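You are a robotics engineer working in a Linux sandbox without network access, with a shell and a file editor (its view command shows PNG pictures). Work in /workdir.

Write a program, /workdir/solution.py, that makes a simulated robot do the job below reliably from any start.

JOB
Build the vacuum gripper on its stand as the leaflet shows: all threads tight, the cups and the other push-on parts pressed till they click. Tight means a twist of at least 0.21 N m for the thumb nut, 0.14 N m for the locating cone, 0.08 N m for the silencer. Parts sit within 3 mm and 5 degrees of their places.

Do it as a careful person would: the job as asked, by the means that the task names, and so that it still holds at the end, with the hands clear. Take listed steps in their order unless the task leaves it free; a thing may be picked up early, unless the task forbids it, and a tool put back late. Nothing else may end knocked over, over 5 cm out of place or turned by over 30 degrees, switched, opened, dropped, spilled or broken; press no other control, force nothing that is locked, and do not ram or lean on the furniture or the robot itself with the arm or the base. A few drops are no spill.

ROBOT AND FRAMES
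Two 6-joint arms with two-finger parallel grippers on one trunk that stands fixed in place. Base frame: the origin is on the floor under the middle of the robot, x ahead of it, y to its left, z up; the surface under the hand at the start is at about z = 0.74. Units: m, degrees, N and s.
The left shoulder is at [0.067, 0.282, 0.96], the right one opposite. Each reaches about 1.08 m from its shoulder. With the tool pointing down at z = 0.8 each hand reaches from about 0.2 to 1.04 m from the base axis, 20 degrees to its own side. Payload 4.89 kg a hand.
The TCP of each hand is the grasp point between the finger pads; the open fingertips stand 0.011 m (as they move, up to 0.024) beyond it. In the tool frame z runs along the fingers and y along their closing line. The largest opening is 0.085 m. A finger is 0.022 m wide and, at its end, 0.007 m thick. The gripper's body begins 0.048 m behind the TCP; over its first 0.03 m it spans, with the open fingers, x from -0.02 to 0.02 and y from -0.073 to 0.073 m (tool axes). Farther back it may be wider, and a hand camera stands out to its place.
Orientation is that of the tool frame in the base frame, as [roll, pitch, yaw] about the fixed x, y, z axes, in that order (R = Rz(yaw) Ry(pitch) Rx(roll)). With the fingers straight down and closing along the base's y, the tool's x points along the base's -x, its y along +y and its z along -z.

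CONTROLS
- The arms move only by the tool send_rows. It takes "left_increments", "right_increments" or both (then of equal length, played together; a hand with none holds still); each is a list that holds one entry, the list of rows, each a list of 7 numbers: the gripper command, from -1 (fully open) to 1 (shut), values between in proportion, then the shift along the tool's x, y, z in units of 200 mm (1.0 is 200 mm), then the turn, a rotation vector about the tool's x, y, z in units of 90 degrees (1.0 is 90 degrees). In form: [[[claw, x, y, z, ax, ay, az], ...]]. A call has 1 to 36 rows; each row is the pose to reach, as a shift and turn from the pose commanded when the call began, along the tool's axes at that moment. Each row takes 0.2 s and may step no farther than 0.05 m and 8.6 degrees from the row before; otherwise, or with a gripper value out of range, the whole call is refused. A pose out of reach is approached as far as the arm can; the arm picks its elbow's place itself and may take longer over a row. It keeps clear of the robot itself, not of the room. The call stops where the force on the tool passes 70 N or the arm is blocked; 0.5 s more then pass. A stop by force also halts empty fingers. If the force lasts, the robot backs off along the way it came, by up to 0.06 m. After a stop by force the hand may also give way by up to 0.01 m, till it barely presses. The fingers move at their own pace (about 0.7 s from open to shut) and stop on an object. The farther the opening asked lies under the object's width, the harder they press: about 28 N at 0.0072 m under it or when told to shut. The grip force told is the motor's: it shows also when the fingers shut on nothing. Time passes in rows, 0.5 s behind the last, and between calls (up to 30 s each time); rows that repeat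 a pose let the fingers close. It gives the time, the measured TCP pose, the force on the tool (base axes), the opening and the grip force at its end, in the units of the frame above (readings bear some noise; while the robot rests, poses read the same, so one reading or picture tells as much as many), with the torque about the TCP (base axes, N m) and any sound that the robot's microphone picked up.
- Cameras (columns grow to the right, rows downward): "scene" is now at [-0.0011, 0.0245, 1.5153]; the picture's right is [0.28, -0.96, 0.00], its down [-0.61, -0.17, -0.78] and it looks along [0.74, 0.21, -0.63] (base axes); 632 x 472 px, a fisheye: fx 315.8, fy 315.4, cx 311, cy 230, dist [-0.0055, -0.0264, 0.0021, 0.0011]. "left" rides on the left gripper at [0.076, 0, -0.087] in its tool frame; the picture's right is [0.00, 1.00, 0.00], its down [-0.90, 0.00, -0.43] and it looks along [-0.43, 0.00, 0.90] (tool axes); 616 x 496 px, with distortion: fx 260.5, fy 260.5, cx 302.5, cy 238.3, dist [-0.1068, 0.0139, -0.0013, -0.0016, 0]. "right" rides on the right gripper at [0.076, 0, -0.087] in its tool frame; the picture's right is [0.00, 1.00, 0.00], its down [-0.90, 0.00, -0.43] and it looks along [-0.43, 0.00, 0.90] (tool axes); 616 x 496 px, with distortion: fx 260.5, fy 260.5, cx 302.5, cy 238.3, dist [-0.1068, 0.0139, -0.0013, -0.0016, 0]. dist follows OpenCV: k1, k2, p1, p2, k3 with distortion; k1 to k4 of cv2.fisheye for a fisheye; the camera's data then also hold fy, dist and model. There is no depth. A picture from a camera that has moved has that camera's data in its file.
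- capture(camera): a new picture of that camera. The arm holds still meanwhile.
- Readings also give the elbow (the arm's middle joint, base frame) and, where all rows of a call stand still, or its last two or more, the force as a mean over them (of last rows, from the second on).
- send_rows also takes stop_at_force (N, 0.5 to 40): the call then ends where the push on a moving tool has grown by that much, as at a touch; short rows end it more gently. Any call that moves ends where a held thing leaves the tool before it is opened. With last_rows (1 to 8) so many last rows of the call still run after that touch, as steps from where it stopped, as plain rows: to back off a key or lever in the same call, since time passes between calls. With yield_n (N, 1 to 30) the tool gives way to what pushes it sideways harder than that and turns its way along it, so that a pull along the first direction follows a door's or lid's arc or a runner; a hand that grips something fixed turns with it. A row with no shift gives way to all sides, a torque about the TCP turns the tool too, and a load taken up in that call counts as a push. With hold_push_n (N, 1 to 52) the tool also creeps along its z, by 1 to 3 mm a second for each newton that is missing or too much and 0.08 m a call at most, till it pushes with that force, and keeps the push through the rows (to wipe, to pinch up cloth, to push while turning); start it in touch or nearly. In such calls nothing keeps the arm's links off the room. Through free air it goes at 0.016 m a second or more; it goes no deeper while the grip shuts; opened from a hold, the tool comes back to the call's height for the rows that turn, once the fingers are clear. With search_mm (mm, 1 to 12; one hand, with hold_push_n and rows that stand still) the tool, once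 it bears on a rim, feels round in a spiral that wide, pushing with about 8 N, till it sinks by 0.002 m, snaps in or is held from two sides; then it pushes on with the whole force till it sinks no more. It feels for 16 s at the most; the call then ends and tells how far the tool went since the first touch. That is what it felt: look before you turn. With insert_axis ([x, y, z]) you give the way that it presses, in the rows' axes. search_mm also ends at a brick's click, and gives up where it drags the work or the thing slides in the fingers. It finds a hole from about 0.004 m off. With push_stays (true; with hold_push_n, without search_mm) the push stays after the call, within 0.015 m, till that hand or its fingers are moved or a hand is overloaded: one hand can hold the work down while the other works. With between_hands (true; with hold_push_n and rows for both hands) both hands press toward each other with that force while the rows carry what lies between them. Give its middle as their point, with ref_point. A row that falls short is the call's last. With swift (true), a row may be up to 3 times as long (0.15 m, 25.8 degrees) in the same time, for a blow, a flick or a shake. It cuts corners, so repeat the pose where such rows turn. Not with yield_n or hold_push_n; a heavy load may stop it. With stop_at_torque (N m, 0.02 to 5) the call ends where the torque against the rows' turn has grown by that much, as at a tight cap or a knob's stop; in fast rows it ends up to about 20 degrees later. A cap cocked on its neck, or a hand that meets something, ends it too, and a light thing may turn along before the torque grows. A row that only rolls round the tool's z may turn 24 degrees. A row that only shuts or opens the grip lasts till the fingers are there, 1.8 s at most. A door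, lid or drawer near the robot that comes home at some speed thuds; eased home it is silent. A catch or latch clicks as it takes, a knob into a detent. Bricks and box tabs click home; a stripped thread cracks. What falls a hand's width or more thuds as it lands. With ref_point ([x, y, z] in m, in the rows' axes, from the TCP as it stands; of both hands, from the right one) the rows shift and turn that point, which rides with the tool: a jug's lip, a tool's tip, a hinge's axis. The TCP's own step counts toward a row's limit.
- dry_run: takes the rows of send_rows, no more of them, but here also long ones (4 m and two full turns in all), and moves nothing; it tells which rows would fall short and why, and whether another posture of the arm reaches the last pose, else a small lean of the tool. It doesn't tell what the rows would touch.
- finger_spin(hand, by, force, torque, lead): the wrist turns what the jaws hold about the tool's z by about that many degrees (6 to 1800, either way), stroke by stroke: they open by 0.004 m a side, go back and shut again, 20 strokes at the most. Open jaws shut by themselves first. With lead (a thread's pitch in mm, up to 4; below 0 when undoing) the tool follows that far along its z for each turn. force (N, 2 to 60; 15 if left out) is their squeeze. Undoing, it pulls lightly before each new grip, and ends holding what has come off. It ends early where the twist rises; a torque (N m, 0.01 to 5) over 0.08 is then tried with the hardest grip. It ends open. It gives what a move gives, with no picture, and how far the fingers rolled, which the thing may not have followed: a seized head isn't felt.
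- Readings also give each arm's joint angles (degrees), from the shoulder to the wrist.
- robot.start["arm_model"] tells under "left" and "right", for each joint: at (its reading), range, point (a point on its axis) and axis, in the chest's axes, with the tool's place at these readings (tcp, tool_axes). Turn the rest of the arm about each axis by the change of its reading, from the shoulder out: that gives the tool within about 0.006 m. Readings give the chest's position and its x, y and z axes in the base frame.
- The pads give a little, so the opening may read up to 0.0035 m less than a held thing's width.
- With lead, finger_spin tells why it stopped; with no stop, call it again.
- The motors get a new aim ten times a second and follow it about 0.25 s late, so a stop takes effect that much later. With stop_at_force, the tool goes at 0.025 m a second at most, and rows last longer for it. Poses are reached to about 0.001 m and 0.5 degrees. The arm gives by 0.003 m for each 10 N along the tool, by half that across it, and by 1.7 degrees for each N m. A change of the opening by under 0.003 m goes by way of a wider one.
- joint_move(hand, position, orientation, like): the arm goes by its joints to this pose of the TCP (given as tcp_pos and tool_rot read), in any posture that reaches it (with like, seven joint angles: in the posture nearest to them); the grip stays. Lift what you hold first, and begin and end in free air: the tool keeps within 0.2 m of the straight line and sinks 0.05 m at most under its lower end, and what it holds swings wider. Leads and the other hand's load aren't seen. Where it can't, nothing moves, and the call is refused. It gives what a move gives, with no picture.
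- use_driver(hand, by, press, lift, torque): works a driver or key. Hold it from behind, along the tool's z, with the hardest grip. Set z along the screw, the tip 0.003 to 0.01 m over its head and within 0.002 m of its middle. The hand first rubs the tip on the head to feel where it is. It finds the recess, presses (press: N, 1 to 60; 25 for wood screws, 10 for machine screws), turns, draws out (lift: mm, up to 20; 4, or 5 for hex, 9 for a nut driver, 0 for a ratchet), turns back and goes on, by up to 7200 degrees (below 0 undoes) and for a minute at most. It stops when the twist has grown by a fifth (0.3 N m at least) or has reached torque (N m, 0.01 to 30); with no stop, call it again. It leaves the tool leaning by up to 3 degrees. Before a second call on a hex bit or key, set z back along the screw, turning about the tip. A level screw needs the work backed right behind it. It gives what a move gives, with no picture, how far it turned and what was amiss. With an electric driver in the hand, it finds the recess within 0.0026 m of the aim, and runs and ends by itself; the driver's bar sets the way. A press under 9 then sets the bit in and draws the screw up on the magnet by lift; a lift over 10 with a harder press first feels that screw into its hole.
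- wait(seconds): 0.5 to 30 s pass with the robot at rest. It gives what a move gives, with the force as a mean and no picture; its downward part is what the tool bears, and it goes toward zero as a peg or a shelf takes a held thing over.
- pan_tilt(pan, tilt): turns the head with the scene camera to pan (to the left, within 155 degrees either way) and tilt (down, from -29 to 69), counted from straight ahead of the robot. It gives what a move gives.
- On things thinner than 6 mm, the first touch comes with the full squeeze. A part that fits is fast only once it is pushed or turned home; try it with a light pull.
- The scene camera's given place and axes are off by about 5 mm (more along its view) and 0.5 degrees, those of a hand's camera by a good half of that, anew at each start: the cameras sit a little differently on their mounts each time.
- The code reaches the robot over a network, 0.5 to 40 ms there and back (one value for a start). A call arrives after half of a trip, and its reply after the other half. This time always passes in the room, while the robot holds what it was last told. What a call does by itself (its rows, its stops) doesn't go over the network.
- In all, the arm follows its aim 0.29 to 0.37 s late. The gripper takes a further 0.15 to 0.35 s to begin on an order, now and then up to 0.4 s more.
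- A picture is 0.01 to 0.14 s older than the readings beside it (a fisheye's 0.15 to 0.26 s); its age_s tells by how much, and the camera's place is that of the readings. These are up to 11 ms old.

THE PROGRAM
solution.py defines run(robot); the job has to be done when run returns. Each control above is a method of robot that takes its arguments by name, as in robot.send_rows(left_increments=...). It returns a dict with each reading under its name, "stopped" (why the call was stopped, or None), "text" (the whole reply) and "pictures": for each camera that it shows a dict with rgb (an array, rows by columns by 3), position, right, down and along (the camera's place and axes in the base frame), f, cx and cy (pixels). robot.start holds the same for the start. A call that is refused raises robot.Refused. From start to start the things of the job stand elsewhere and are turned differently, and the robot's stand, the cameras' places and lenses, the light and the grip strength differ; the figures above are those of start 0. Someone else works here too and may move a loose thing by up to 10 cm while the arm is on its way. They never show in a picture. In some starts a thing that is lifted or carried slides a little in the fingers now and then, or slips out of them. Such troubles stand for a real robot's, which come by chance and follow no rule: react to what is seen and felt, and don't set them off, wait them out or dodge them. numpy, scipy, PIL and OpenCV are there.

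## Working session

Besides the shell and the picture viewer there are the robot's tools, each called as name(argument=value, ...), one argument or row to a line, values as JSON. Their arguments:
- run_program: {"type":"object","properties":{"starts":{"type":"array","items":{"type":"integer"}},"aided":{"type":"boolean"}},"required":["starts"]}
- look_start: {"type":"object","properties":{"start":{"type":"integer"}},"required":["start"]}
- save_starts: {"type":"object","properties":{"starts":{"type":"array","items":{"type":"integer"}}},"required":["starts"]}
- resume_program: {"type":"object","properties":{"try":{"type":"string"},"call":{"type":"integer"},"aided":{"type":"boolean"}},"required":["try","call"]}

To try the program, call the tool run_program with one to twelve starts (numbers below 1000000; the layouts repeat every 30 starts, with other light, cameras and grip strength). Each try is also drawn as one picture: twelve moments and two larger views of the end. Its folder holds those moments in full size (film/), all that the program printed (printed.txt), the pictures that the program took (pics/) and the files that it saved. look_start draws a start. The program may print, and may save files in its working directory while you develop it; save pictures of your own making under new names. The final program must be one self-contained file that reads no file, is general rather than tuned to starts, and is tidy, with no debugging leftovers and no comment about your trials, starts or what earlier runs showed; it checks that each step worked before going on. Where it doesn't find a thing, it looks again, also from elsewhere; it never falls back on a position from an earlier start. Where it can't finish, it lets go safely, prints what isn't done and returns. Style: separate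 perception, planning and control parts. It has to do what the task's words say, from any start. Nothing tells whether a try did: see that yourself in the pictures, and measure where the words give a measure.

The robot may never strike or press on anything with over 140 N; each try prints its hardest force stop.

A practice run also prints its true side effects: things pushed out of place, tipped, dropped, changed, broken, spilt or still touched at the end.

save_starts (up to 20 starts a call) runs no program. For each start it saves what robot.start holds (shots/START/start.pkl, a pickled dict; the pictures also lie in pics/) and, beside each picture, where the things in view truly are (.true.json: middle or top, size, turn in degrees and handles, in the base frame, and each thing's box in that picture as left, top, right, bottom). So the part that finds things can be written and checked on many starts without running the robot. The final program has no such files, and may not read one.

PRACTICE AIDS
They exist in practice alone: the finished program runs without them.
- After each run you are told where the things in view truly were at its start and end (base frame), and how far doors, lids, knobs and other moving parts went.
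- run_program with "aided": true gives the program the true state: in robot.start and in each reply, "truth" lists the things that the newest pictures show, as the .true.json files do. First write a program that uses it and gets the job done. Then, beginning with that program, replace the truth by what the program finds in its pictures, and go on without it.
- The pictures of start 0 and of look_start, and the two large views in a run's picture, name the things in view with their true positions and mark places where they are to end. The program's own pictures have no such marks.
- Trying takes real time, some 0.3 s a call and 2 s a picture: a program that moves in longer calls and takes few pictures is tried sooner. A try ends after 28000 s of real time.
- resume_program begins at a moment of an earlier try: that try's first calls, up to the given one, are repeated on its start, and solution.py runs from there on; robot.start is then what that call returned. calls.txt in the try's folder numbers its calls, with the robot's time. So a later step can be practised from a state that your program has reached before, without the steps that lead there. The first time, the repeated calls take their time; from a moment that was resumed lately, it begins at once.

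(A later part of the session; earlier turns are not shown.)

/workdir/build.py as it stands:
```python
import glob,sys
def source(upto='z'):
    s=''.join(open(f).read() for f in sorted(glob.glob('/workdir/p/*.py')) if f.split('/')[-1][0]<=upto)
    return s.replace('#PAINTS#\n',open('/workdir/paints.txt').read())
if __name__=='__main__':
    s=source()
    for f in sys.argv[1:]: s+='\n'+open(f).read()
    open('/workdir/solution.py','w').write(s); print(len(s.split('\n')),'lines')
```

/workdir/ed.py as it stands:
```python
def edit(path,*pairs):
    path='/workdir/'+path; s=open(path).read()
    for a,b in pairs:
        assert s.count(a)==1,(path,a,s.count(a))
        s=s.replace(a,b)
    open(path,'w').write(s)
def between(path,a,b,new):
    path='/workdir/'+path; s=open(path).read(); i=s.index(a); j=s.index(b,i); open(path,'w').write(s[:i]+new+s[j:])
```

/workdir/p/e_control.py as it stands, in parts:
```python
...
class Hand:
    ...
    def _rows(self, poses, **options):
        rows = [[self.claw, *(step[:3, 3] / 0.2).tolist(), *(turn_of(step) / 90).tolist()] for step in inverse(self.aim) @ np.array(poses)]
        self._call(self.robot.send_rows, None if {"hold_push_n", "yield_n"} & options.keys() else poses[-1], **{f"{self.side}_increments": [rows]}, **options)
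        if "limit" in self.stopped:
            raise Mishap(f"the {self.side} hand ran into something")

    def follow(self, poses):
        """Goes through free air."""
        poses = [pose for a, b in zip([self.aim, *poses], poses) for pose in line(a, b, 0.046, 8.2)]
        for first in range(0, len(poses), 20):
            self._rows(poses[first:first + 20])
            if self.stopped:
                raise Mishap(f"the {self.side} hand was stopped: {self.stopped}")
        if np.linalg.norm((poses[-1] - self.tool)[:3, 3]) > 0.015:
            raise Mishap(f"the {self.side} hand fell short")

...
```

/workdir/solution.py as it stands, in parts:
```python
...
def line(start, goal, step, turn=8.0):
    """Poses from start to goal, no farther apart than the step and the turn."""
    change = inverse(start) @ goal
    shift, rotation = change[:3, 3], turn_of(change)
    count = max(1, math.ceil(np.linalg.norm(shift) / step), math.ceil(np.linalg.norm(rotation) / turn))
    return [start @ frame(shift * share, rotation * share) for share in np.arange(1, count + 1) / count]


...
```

```bash
cd /workdir && cat p/c_perception.py | cut -c1-220
```

```text
# ======================================================================================
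# Perception
# ======================================================================================

SHADE_AXES = np.arange(-1.8, 2.6, 0.05), np.arange(-2.6, 2.0, 0.05), np.arange(-2.8, 1.6, 0.15)


def shades(image):
    """Each pixel's redness, blueness and lightness, as logarithms and counted from the bench's."""
    red, green, blue = cv2.split(cv2.log(image.astype(np.float32) + 8))
    layers = red - green, blue - green, (red + green + blue) / 3
    bench = (abs(layers[0] + layers[1] + 0.34) < 0.18) & (layers[2] > 3.9)
    return [layer - (np.median(layer[bench][::7]) if bench.any() else 0) for layer in layers]


@functools.cache
def likelihoods():
    """For each paint and shade, how much less likely that paint is than the likeliest, as a logarithm."""
    tables = []
    for mixture in PAINTS.values():
        density = 0.0
        for weight, *shape in mixture:
            bells = [np.exp(-0.5 * ((axis - mean) / spread) ** 2) / spread for axis, mean, spread in zip(SHADE_AXES, shape[:3], shape[3:])]
            density = density + weight * np.einsum("i,j,k->ijk", *bells)
        tables.append(np.log(density + 0.5).ravel().astype(np.float32))
    return np.maximum(tables - np.max(tables, axis=0), -6).astype(np.float16)


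def in_sight(middles, radius):
    """Whether balls, given in a camera's frame, may show in its picture and are near enough to tell much."""
    return (np.linalg.norm(middles, axis=-1) < 0.45 + radius) & (abs(middles[..., :2]).max(-1) < 1.4 * middles[..., 2] + 2 * radius)


class Camera:
    """A hand's camera: its lens, and how it sits on the tool."""

    def __init__(self, picture, tool):
        self.shape = picture["rgb"].shape[:2]
        self.focal, self.centre = np.array([picture["f"], picture["fy"]]), np.array([picture["cx"], picture["cy"]]) - 0.5
        self.bend = np.array(picture["dist"], float)
        pose = frame(picture["position"])
        pose[:3, :3] = Rotation.from_matrix(np.array([picture["right"], picture["down"], picture["along"]]).T).as_matrix()
        self.mount = inverse(tool) @ pose
        matrix = np.array([[self.focal[0], 0, self.centre[0]], [0, self.focal[1], self.centre[1]], [0, 0, 1]])
        pixels = np.indices(self.shape, np.float32)[::-1].reshape(2, -1).T.reshape(-1, 1, 2).copy()
        flat = cv2.undistortPointsIter(pixels, matrix, self.bend, None, None, (cv2.TERM_CRITERIA_COUNT, 12, 0))
        self.rays = np.dstack([flat.reshape(*self.shape, 2), np.ones(self.shape, np.float32)])

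    def project(self, points):
        """The pixels of points in the camera's frame."""
        k1, k2, p1, p2, k3 = map(float, self.bend)
        ahead = np.maximum(points[..., 2], 0.002)
        x, y = points[..., 0] / ahead, points[..., 1] / ahead
        square = x * x + y * y
        scale = 1 + square * (k1 + square * (k2 + square * k3)) + 2 * p1 * y + 2 * p2 * x
        return np.stack([(x * scale + p2 * square) * float(self.focal[0]) + float(self.centre[0]),
                         (y * scale + p1 * square) * float(self.focal[1]) + float(self.centre[1])], axis=-1)


class View:
    """One picture from a hand, and how much of it the known things explain."""

    def __init__(self, camera, rgb, tool, gap):
        self.camera, self.tool = camera, tool
        self.image = cv2.GaussianBlur(rgb, (0, 0), 0.6)
        self.hand = Thing(Kind("hand", gripper(gap)), tool)
        self.shades = np.zeros(camera.shape, np.int32)
        for layer, axis in zip(shades(self.image), SHADE_AXES):
            self.shades = self.shades * len(axis) + np.clip(np.rint((layer - axis[0]) / (axis[1] - axis[0])), 0, len(axis) - 1).astype(np.int32)
        self.free = self.known = None

    @property
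    def pose(self):
        return self.tool @ self.camera.mount

    def project(self, points):
        return self.camera.project(apply(inverse(self.pose), points))

    def cell(self, pixels, border=0):
        """Array indices of pixels, and which of them lie in the picture."""
        rows, columns = self.camera.shape
        u, v = pixels[..., 0], pixels[..., 1]
        inside = (u >= border) & (u <= columns - 1 - border) & (v >= border) & (v <= rows - 1 - border)
        return ((np.clip(v, 0, rows - 1) + 0.5).astype(np.int32), (np.clip(u, 0, columns - 1) + 0.5).astype(np.int32)), inside

    def may_show(self, thing):
        return in_sight(apply(inverse(self.pose), thing.middle), thing.kind.radius)

    def likelihood(self, paint, where=slice(None)):
        return likelihoods()[list(PAINTS).index(paint)][self.shades[where]]

    def trace(self, thing, solid, grow):
        """The window of the picture in which a solid may show, and its depth there."""
        local = inverse(thing.pose) @ self.pose
        lattice = np.array(list(itertools.product(*np.linspace(solid.low - grow, solid.high + grow, 3).T)))
        pixels = self.camera.project(apply(inverse(local), lattice))
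        first, last = (np.clip(corner, 0, self.camera.shape[::-1]).astype(int) for corner in (pixels.min(0) - 4, pixels.max(0) + 5))
        window = slice(first[1], last[1]), slice(first[0], last[0])
        return window, solid.depth(local[:3, 3].astype(np.float32), self.camera.rays[window] @ local[:3, :3].T.astype(np.float32), grow)

    def explain(self, bench, things):
        """Starts afresh: `free` is how far each ray over the bench runs unhindered, `known` how well its pixel is explained."""
        self.free, self.known = np.zeros(self.camera.shape, np.float16), np.maximum(self.likelihood("bench"), -4)
        window, depth = self.trace(bench, bench.kind.solids[0], 0)
        self.free[window] = np.where(np.isfinite(depth), np.inf, 0)
        for thing in [self.hand, *things]:
            self.add(thing)

    def add(self, thing):
        for solid in thing.kind.solids:
            window, depth = self.trace(thing, solid, 0.012 if solid.paint == "paper" else 0.003)
            self.free[window] = np.minimum(self.free[window], depth * (1e-3 if solid.paint == "paper" else 1))
            self.known[window] = np.where(np.isfinite(depth), np.maximum(self.known[window], self.likelihood(solid.paint, window)), self.known[window])

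    def shows_bench_for(self, thing):
        """Whether the bare bench shows where the thing should be."""
        points, _, paints = thing.kind.samples
        where, inside = self.cell(self.project(apply(thing.pose, points)))
        bare = self.likelihood("bench", where) > likelihoods()[paints, self.shades[where]] + 3
        return self.may_show(thing) and (inside & bare).mean() > 0.6


def find_bench(views):
    """The bench's top: the largest patch of its colour in the plane of the table."""
    cell, corner = 0.006, np.array([0.3, -1.1])
    grid = np.dstack([*(np.indices((230, 370)) * cell + corner[:, None, None]), np.full((230, 370), TABLE)])
    green = np.zeros(grid.shape[:2], np.uint8)
    for view in views:
        where, inside = view.cell(view.project(grid))
        green += inside & (np.linalg.norm(grid - view.pose[:3, 3], axis=2) < 0.6) & (view.likelihood("bench", where) > view.likelihood("grey", where) + 4)
    labels, _ = ndimage.label(ndimage.binary_opening(green > 0, iterations=3))
    patch = np.argwhere(labels == np.bincount(labels.ravel())[1:].argmax() + 1)
    middle, sides, turn = cv2.minAreaRect((patch * cell + corner).astype(np.float32))
    xs, ys = (np.array([-1, 1]) * (side / 2 - 0.018) / MM for side in sides)
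    return Thing(Kind("bench", [Box("bench", xs, ys, (-1, 0))]), frame((*middle, TABLE), (0, 0, turn)))


def evidence(views, kind, poses, among=None):
    """For each pose: how much better the pictures are explained with such a thing, from 1 (wholly) down.
    It counts against a pose if it cuts into the relief that it lies `among`."""
    points, normals, paints = kind.samples
    total, seen = np.zeros((2, len(poses)))
    for view in views:
        local = (inverse(view.pose) @ poses).astype(np.float32)
        near = in_sight(local[:, :3, :3] @ kind.middle + local[:, :3, 3], kind.radius)
        local = local[near]
        turned = local[:, :3, :3].transpose(0, 2, 1)
        places = (points + MM * normals).astype(np.float32) @ turned + local[:, None, :3, 3]
        where, inside = view.cell(view.camera.project(places))
        facing = np.maximum(-np.einsum("hnk,hnk->hn", normals.astype(np.float32) @ turned, places), 0)
        facing *= (inside & (places[..., 2] < view.free[where])) / np.sqrt(np.einsum("hnk,hnk->hn", places, places))
        gain = likelihoods()[paints, view.shades[where]].astype(np.float32) - view.known[where]
        total[near] += (facing * gain).sum(1)
        seen[near] += facing.sum(1)
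    buried = among.meets(apply_each(poses, points), -0.002).mean(1) if among else 0
    return total / (seen + (3 if kind is LEAFLET else 0.1) * len(points)) / 4 - 3 * buried


def turned_about(poses, pivot, turns):
    """Poses, each turned about a point of its own by a rotation vector in the base's axes."""
    rotations = Rotation.from_rotvec(turns, degrees=True).as_matrix()
    result = poses.copy()
    result[:, :3, :3] = rotations @ poses[:, :3, :3]
    result[:, :3, 3] += (poses[:, :3, :3] - result[:, :3, :3]) @ pivot
    return result


def guesses(views, kind, tilts, aloft, headings, chance):
    """Poses that put a point of the thing on a pixel of its colour that nothing explains yet."""
    points, _, paints = kind.samples
    paint = kind.solids[0].paint
    points = points[paints == list(PAINTS).index(paint)]
    eyes, rays = [], []
    for view in views:
        open_to_view = view.free > 0 if aloft else np.isinf(view.free)
        found = view.camera.rays[::2, ::2][(open_to_view & (view.likelihood(paint) - view.known > 2))[::2, ::2]]
        rays.append(found @ view.pose[:3, :3].T)
        eyes.append(np.tile(view.pose[:3, 3], (len(found), 1)))
    eyes, rays = np.vstack(eyes), np.vstack(rays)
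    count = (4000 if aloft else 1200) if len(rays) else 0
    picks = chance.integers(max(len(rays), 1), size=count)
    poses = np.array([kind.resting(tilt) for tilt in tilts])[chance.integers(len(tilts), size=count)]
    poses = turned_about(poses, kind.middle, chance.uniform(*headings, (count, 1)) * UP)
    poses[:, 2, 3] += TABLE + (chance.uniform(0, 0.1, count) if aloft else 0)
    marks = np.einsum("hij,hj->hi", poses[:, :3, :3], points[chance.integers(len(points), size=count)]) + poses[:, :3, 3]
    poses[:, :3, 3] += eyes[picks] + rays[picks] * (marks[:, 2:] - eyes[picks, 2:]) / rays[picks, 2:] - marks
    return poses


def find(views, kind, tilts=(0,), among=None, headings=(-180, 180)):
    """The pose that the pictures speak for most, and how clearly. `among` a relief, it need not lie on the bench."""
    poses = guesses(views, kind, tilts, among is not None, headings, np.random.default_rng(1))
    if not len(poses):
        return None, 0.0
    merits = np.concatenate([evidence(views, kind, poses[first:first + 500], among) for first in range(0, len(poses), 500)])
    return climb(views, kind, poses[np.argsort(-merits)[:10]], among)


def climb(views, kind, best, among=None):
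    """Improves the poses by ever smaller random steps, and gives the best with its evidence."""
    chance, aloft = np.random.default_rng(2), among is not None
    for spread in (0.3, 0.2, 0.15, 0.1, 0.06, 0.04, 0.02, 0.01):
        shifts, turns = chance.normal(size=(2, len(best) * 40, 3)) * spread * chance.random((2, len(best) * 40, 1))
        shifts[::40] = turns[::40] = 0
        poses = turned_about(np.repeat(best, 40, axis=0), kind.middle, np.degrees(turns) * (aloft, aloft, 1))
        poses[:, :3, 3] += shifts * kind.radius * (1, 1, aloft)
        merits = evidence(views, kind, poses, among)
        winners = merits.reshape(-1, 40).argmax(1) + 40 * np.arange(len(best))
        winners = winners[np.argsort(-merits[winners])][:max(2, len(best) - 3)]
        best = poses[winners]
    return best[0], float(merits[winners[0]])


def edge_offsets(image, pixels, normals, span):
    """How far along its normal the likeliest edge lies from each pixel, and how strong it is."""
    offsets = np.arange(-span - 1, span + 1.01, 0.5)
    lines = pixels[:, None] + offsets[:, None] * normals[:, None]
    profile = sum(cv2.remap(image, (lines + aside * normals[:, None, ::-1] * (1, -1)).astype(np.float32), None, cv2.INTER_CUBIC)
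                  .astype(np.float32) for aside in (-0.8, 0, 0.8)) / 3
    slope = np.linalg.norm(profile[:, 2:] - profile[:, :-2], axis=2)
    before, here, after, offsets = slope[:, :-2], slope[:, 1:-1], slope[:, 2:], offsets[2:-2]
    merit = np.where((here >= before) & (here > after), here, 0) * np.exp(-0.5 * (offsets / (0.6 * span)) ** 2)
    peak = np.arange(len(pixels)), merit.argmax(1)
    between = 0.25 * (before - after)[peak] / np.minimum((before - 2 * here + after)[peak], -1e-6)
    return offsets[peak[1]] + between, here[peak] * (merit[peak] > 0)


def sightings(view, thing, scene, span, solids=None, focus=None):
    """The thing's visible edge points, their normals in the picture, the offsets of the edges found, and weights."""
    eye = view.pose[:3, 3]
    rows = np.vstack([solid.edges(apply(inverse(thing.pose), eye)) for solid in solids or thing.kind.solids])
    points = apply(thing.pose, rows[:, :3])
    keep = view.cell(view.project(points), span + 3)[1] & (np.linalg.norm(points - eye, axis=1) < 0.4)
    if focus is not None:
        keep &= np.linalg.norm(points - focus, axis=1) < 0.09
    rows, points = rows[keep], points[keep]
    rays, keep = points - eye, np.ones(len(points), bool)
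    squared = np.einsum("nk,nk->n", rays, rays)
    for other in [view.hand, *scene]:
        toward = other.middle - eye
        near = np.linalg.norm(np.clip(rays @ toward / squared, 0, 1)[:, None] * rays - toward, axis=1) < other.kind.radius + 0.002
        if near.any():
            keep[near] &= other.depth(eye, rays[near], 0.001 if other is view.hand else -0.0003) > 1
    rows, points = rows[keep], points[keep]
    if not len(points):
        return points, np.zeros((0, 2)), np.zeros(0), np.zeros(0)
    pixels, tangents = view.project(points), rows[:, 3:6] @ thing.pose[:3, :3].T
    normals = (view.project(points + 1e-4 * tangents / np.linalg.norm(tangents, axis=1)[:, None]) - pixels)[:, ::-1] * (1, -1)
    normals /= np.linalg.norm(normals, axis=1)[:, None] + 1e-12
    offsets, strength = edge_offsets(view.image, pixels, normals, span)
    return points, normals, offsets, rows[:, 6] * np.minimum(strength / 25, 1) * (strength > 6)


@dataclass
class Body:
    """Things that move as one. `slack` is how far (mm) and by how many degrees it may be off,
    along and about the axes of `pivot`."""
    things: list
    slack: tuple
    pivot: np.ndarray = None
    focus: np.ndarray = None
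    moved: np.ndarray = field(default_factory=lambda: np.zeros(6))
    support: float = 0.0


def refine(views, bodies, scene, spans=(6, 3, 2), cameras=()):
    """Moves the bodies, and tunes the given cameras, till the outlines lie on the pictures' edges."""
    camera_slack = (3, 3, 3, 0.5, 0.5, 0.5)
    slack = np.concatenate([*(body.slack for body in bodies), *(camera_slack for _ in cameras)]) + 1e-4
    moved = np.zeros(len(slack))
    for span in spans:
        blocks, pivots = [], [frame(body.things[0].middle) if body.pivot is None else body.pivot for body in bodies]
        for (index, body), view in itertools.product(enumerate(bodies), views):
            for thing in filter(view.may_show, body.things):
                points, normals, offsets, weights = sightings(view, thing, scene, span, focus=body.focus)
                if len(points) < 4:
                    continue
                pixels = view.project(points)
                per_mm = np.stack([((view.project(points + 0.1 * MM * axis) - pixels) * normals).sum(1) * 10 for axis in np.eye(3)], 1)
                columns, slopes = list(range(6 * index, 6 * index + 6)), [twist_slopes(points, per_mm, pivots[index])]
                if view.camera in cameras:
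                    first = 6 * (len(bodies) + cameras.index(view.camera))
                    columns += range(first, first + 6)
                    slopes.append(-twist_slopes(points, per_mm, view.pose))
                blocks.append((index, np.array(columns), np.hstack(slopes), offsets, weights))
        step, fitting = np.zeros(len(slack)), np.zeros((len(bodies), 2))
        for tolerance in (span, span / 2, span / 3, span / 4, span / 4, span / 4):
            matrix, vector, fitting = np.diag(slack ** -2.0), -moved / slack ** 2, 0 * fitting
            for index, columns, slopes, offsets, weights in blocks:
                misses = offsets - slopes @ step[columns]
                weighted = slopes.T * weights / (1 + (misses / tolerance) ** 2) ** 1.5
                matrix[np.ix_(columns, columns)] += weighted @ slopes
                vector[columns] += weighted @ offsets
                fitting[index] += ((weights > 0) & (abs(misses) < 1)).sum(), len(weights)
            step = np.linalg.solve(matrix, vector)
        moved += step
        for index, (body, pivot) in enumerate(zip(bodies, pivots)):
            twist = step[6 * index:6 * index + 6]
            motion = pivot @ frame(twist[:3] * MM, twist[3:]) @ inverse(pivot)
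            body.moved, body.support = moved[6 * index:6 * index + 6], fitting[index, 0] / (fitting[index, 1] + 10)
            for thing in body.things:
                thing.pose = motion @ thing.pose
        for camera, change in zip(cameras, step[6 * len(bodies):].reshape(-1, 6)):
            camera.mount = camera.mount @ frame(change[:3] * MM, change[3:])


def twist_slopes(points, per_mm, pivot):
    """Pixels per mm and per degree of a motion along and about the pivot's axes."""
    levers = np.cross((points - pivot[:3, 3]) / MM, per_mm) * math.radians(1)
    return np.hstack([per_mm @ pivot[:3, :3], levers @ pivot[:3, :3]])


def match(views, thing, scene, solids=None):
    """How well a thing's outline, or that of some of its solids, lies on the pictures' edges."""
    fitting = count = 0
    for view in filter(lambda view: view.may_show(thing), views):
        _, _, offsets, weights = sightings(view, thing, scene, 3, solids)
        fitting, count = fitting + (weights * np.exp(-(offsets / 0.8) ** 2)).sum(), count + len(weights)
    return fitting / (count + 10)


def explain(views, scene, things):
    for view in views:
        view.explain(scene.bench, things)


def settle_ends(views, thing, scene):
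    """Turns a thing end for end if its pins, studs and holes match better so."""
    other = Thing(thing.kind, thing.pose @ frame(turn=(0, 0, 180)))
    thing.pose = max(thing, other, key=lambda one: match(views, one, [one, *scene.without(thing)], thing.kind.keys)).pose


def find_fixtures(views, scene):
    """Finds the bench, the leaflet and the stand; tells whether all are there."""
    scene.bench = find_bench(views)
    explain(views, scene, [])
    pose, clearness = find(views, LEAFLET, LEAFLET.tilts, headings=(-120, -60))
    if clearness < 0.05:
        return False
    leaflet = Thing(LEAFLET, pose)
    refine(views, [Body([leaflet], (30, 30, 0, 0, 0, 5))], [leaflet], (16, 10, 6, 3))
    scene.fixtures = [leaflet, Thing(PROP, frame(leaflet.pose[:3, 3], (0, 0, heading(leaflet.pose[:, 0]))))]
    explain(views, scene, scene.fixtures)
    pose, clearness = find(views, STAND)
    scene.stand = Thing(STAND, pose) if clearness > 0.25 else None
    return scene.stand is not None


def orient_stand(views, scene):
    """The stand is nearly square: its pins tell along which side the beam goes."""
    stands = [Thing(STAND, scene.stand.pose @ frame(turn=(0, 0, turn))) for turn in (0, 90)]
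    for stand in stands:
        refine(views, [Body([stand], (5, 5, 0, 0, 0, 3))], [stand, *scene.without(scene.stand)], (6, 4, 3))
    scene.stand = max(stands, key=lambda stand: match(views, stand, [stand], STAND.keys))


def track_assembly(views, scene, step=None):
    """Follows the beam, which has play on its pins, and then the part that carries a step's seat."""
    if STEPS[0] in scene.built:
        refine(views, [Body(scene.carried_by(STEPS[0]), (0.7, 0.7, 0, 0, 0, 1), scene.seat(STEPS[0]))], scene.things, (8, 5, 3))
    if step and step.host:
        slack = (0.4, 0.4, 0, 0, 0, 1.5 if step.host.kind is CROSS_ARM else 0.3)
        body = Body(scene.carried_by(step.host), slack, scene.seat(step.host), scene.seat(step)[:3, 3])
        refine(views, [body], scene.things, (6 if step.host.kind is CROSS_ARM else 3, 3, 2))


def track_loose(views, scene, part):
    """Finds a part exactly, near where it was; tells whether it is there."""
    rest = scene.without(part)
    explain(views, scene, rest)
    pose, clearness = climb(views, part.kind, part.pose[None])
    options = [Thing(part.kind, pose), Thing(part.kind, part.pose)]
    for option in options:
        refine(views, [Body([option], (1.5, 1.5, 0, 0, 0, 2))], [option, *rest], (3, 2) if part.kind is SPRING else (5, 3, 2))
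    part.pose = max(options, key=lambda option: fit(views, option, rest)).pose
    return clearness > 0.25 or match(views, part, scene.things) > (0.55 if part.standing else 0.35)


def track_shift(views, others, part, shifts, slack, pivot):
    """Finds a part that may be off by one of the shifts."""
    options = [Thing(part.kind, shifted(part.pose, shift)) for shift in shifts]
    merits = [match(views, option, [option, *others]) - 0.7 * np.linalg.norm(shift) for option, shift in zip(options, shifts)]
    part.pose = options[np.argmax(merits)].pose
    refine(views, [Body([part], slack, pivot)], [part, *others], (3, 2))


def on_pin(views, others, step, seat):
    """A step's part as it is seen on its pin, at whatever height."""
    part = Thing(step.kind, seat)
    track_shift(views, others, part, np.arange(-0.002, step.entry + 0.002, 0.001)[:, None] * UP, (0.5, 0.5, 1, 2, 2, 2), seat)
    return part


def is_seated(views, scene, step):
    track_assembly(views, scene)
    home, others = scene.built[step].pose, scene.without(scene.built[step])
    seen = on_pin(views, others, step, home)
    off = np.linalg.norm((seen.pose - home)[:3, 3])
    return match(views, seen, [seen, *others]) > 0.2 and seen.tilt < 4 and off < (0.005 if step.kind is SPRING else 0.003)


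def fit(views, thing, others):
    """How well a thing's colours and its outline agree with the pictures."""
    return evidence(views, thing.kind, thing.pose[None])[0] + match(views, thing, [thing, *others])


def find_parts(views, scene, cameras):
    """Finds the parts that stand on the bench, the large ones first, and tunes the cameras on them."""
    for kinds in ((BEAM, CROSS_ARM, EJECTOR), (CONE, SENSOR, FILTER, PLUG, NUT, CUP, SILENCER, SPRING)):
        explain(views, scene, scene.things)
        for kind in [kind for kind in kinds for _ in range(scene.lacking().count(kind))]:
            pose, clearness = find(views, kind)
            if clearness > 0.4 and scene.inland(pose[:3, 3]) > -0.01:
                scene.loose.append(Thing(kind, pose))
                for view in views:
                    view.add(scene.loose[-1])
        slack, spans = ((5, 5, 0, 0, 0, 3), (10, 7, 4, 3)) if BEAM in kinds else ((1, 1, 0, 0, 0, 1), (4, 3, 2))
        refine(views, [Body([thing], slack) for thing in [scene.stand, *scene.loose]], scene.things, spans, cameras)
    for thing in [scene.stand, *scene.loose]:
        if thing.kind.keys:
            settle_ends(views, thing, scene)


def check_parts(views, scene):
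    """Forgets the parts that are not where they were, and those that had fallen."""
    track_assembly(views, scene)
    if all(step.joint in ("rest", "loose") for step in scene.built):
        for step in [step for step in STEPS if step in scene.built]:
            if step.host not in (None, *scene.built) or match(views, scene.built[step], scene.things) < 0.25:
                del scene.built[step]
    explain(views, scene, scene.without(*scene.loose))
    scene.loose = [part for part in scene.loose if part.standing and evidence(views, part.kind, part.pose[None])[0] > 0.35]


def suspects(views, scene, kind):
    """Where a missing part may be, the likeliest place first: on the bench, on top of other things, or on its seat."""
    explain(views, scene, scene.things)
    seats = [scene.seat(step) for step in scene.free_seats(kind)[:1]]
    for _ in range(4):
        on_top, clearness = find(views, kind, kind.tilts, Relief(scene.things))
        options = [find(views, kind, kind.tilts), (on_top, clearness - 0.1), *((seat, 0.3) for seat in seats)]
        pose, clearness = max(options, key=lambda option: option[1])
        if clearness < 0.12:
            return
        yield Thing(kind, pose)
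        seats = [seat for seat in seats if seat is not pose]
        for view in views:
            view.add(Thing(kind, pose))


def ways_to_rest(views, scene, kind):
    """The likeliest poses of a missing part, each with its odds: on its pin, on the bench on each of its sides, or on other things."""
    for step in scene.free_seats(kind)[:1]:
        yield on_pin(views, scene.things, step, scene.seat(step)), 0.2
    for tilts, among in itertools.product([(tilt,) for tilt in kind.tilts], (None, Relief(scene.things))):
        pose, clearness = find(views, kind, tilts, among)
        if clearness < 0.05:
            continue
        aloft, turned = among is not None, turned_about(pose[None], kind.middle, 180 * UP)[0]
        for pose in [pose, pose @ kind.end_for_end] if kind.round and aloft else [pose, turned] if not kind.round or tilts[0] % 180 else [pose]:
            part = Thing(kind, climb(views, kind, pose[None], among)[0])
            refine(views, [Body([part], (3, 3, 3 * aloft, 6 * aloft, 6 * aloft, 6))], [part, *scene.things], (7, 5, 3, 2))
            yield part, 0 if not aloft else -0.12 if among.room(part.hull).min() < 0.003 else -0.4


def identify(views, scene):
    """Tells from close views which of the missing parts is there, if any, and how it rests."""
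    track_assembly(views, scene)
    explain(views, scene, scene.things)
    options = [option for kind in dict.fromkeys(scene.lacking()) for option in ways_to_rest(views, scene, kind)]
    merits = [fit(views, part, scene.things) + odds for part, odds in options]
    if max(merits, default=0) < 0.5:
        return None
    part = options[np.argmax(merits)][0]
    if part.kind.keys:
        settle_ends(views, part, scene)
    return part
```

```bash
cd /workdir && cp solution.py solution_034_final.py && python - <<'E'
import ed
ed.edit('p/e_control.py', ("            self._rows(poses[first:first + 20])\n", "            self._rows(line(self.aim, poses[first], 0.048, 8.4) + poses[first + 1:first + 20])\n"))
E
python build.py src/devhook.py && python -c "import ast;ast.parse(open('/workdir/solution.py').read())"
```

```text
2323 lines
```

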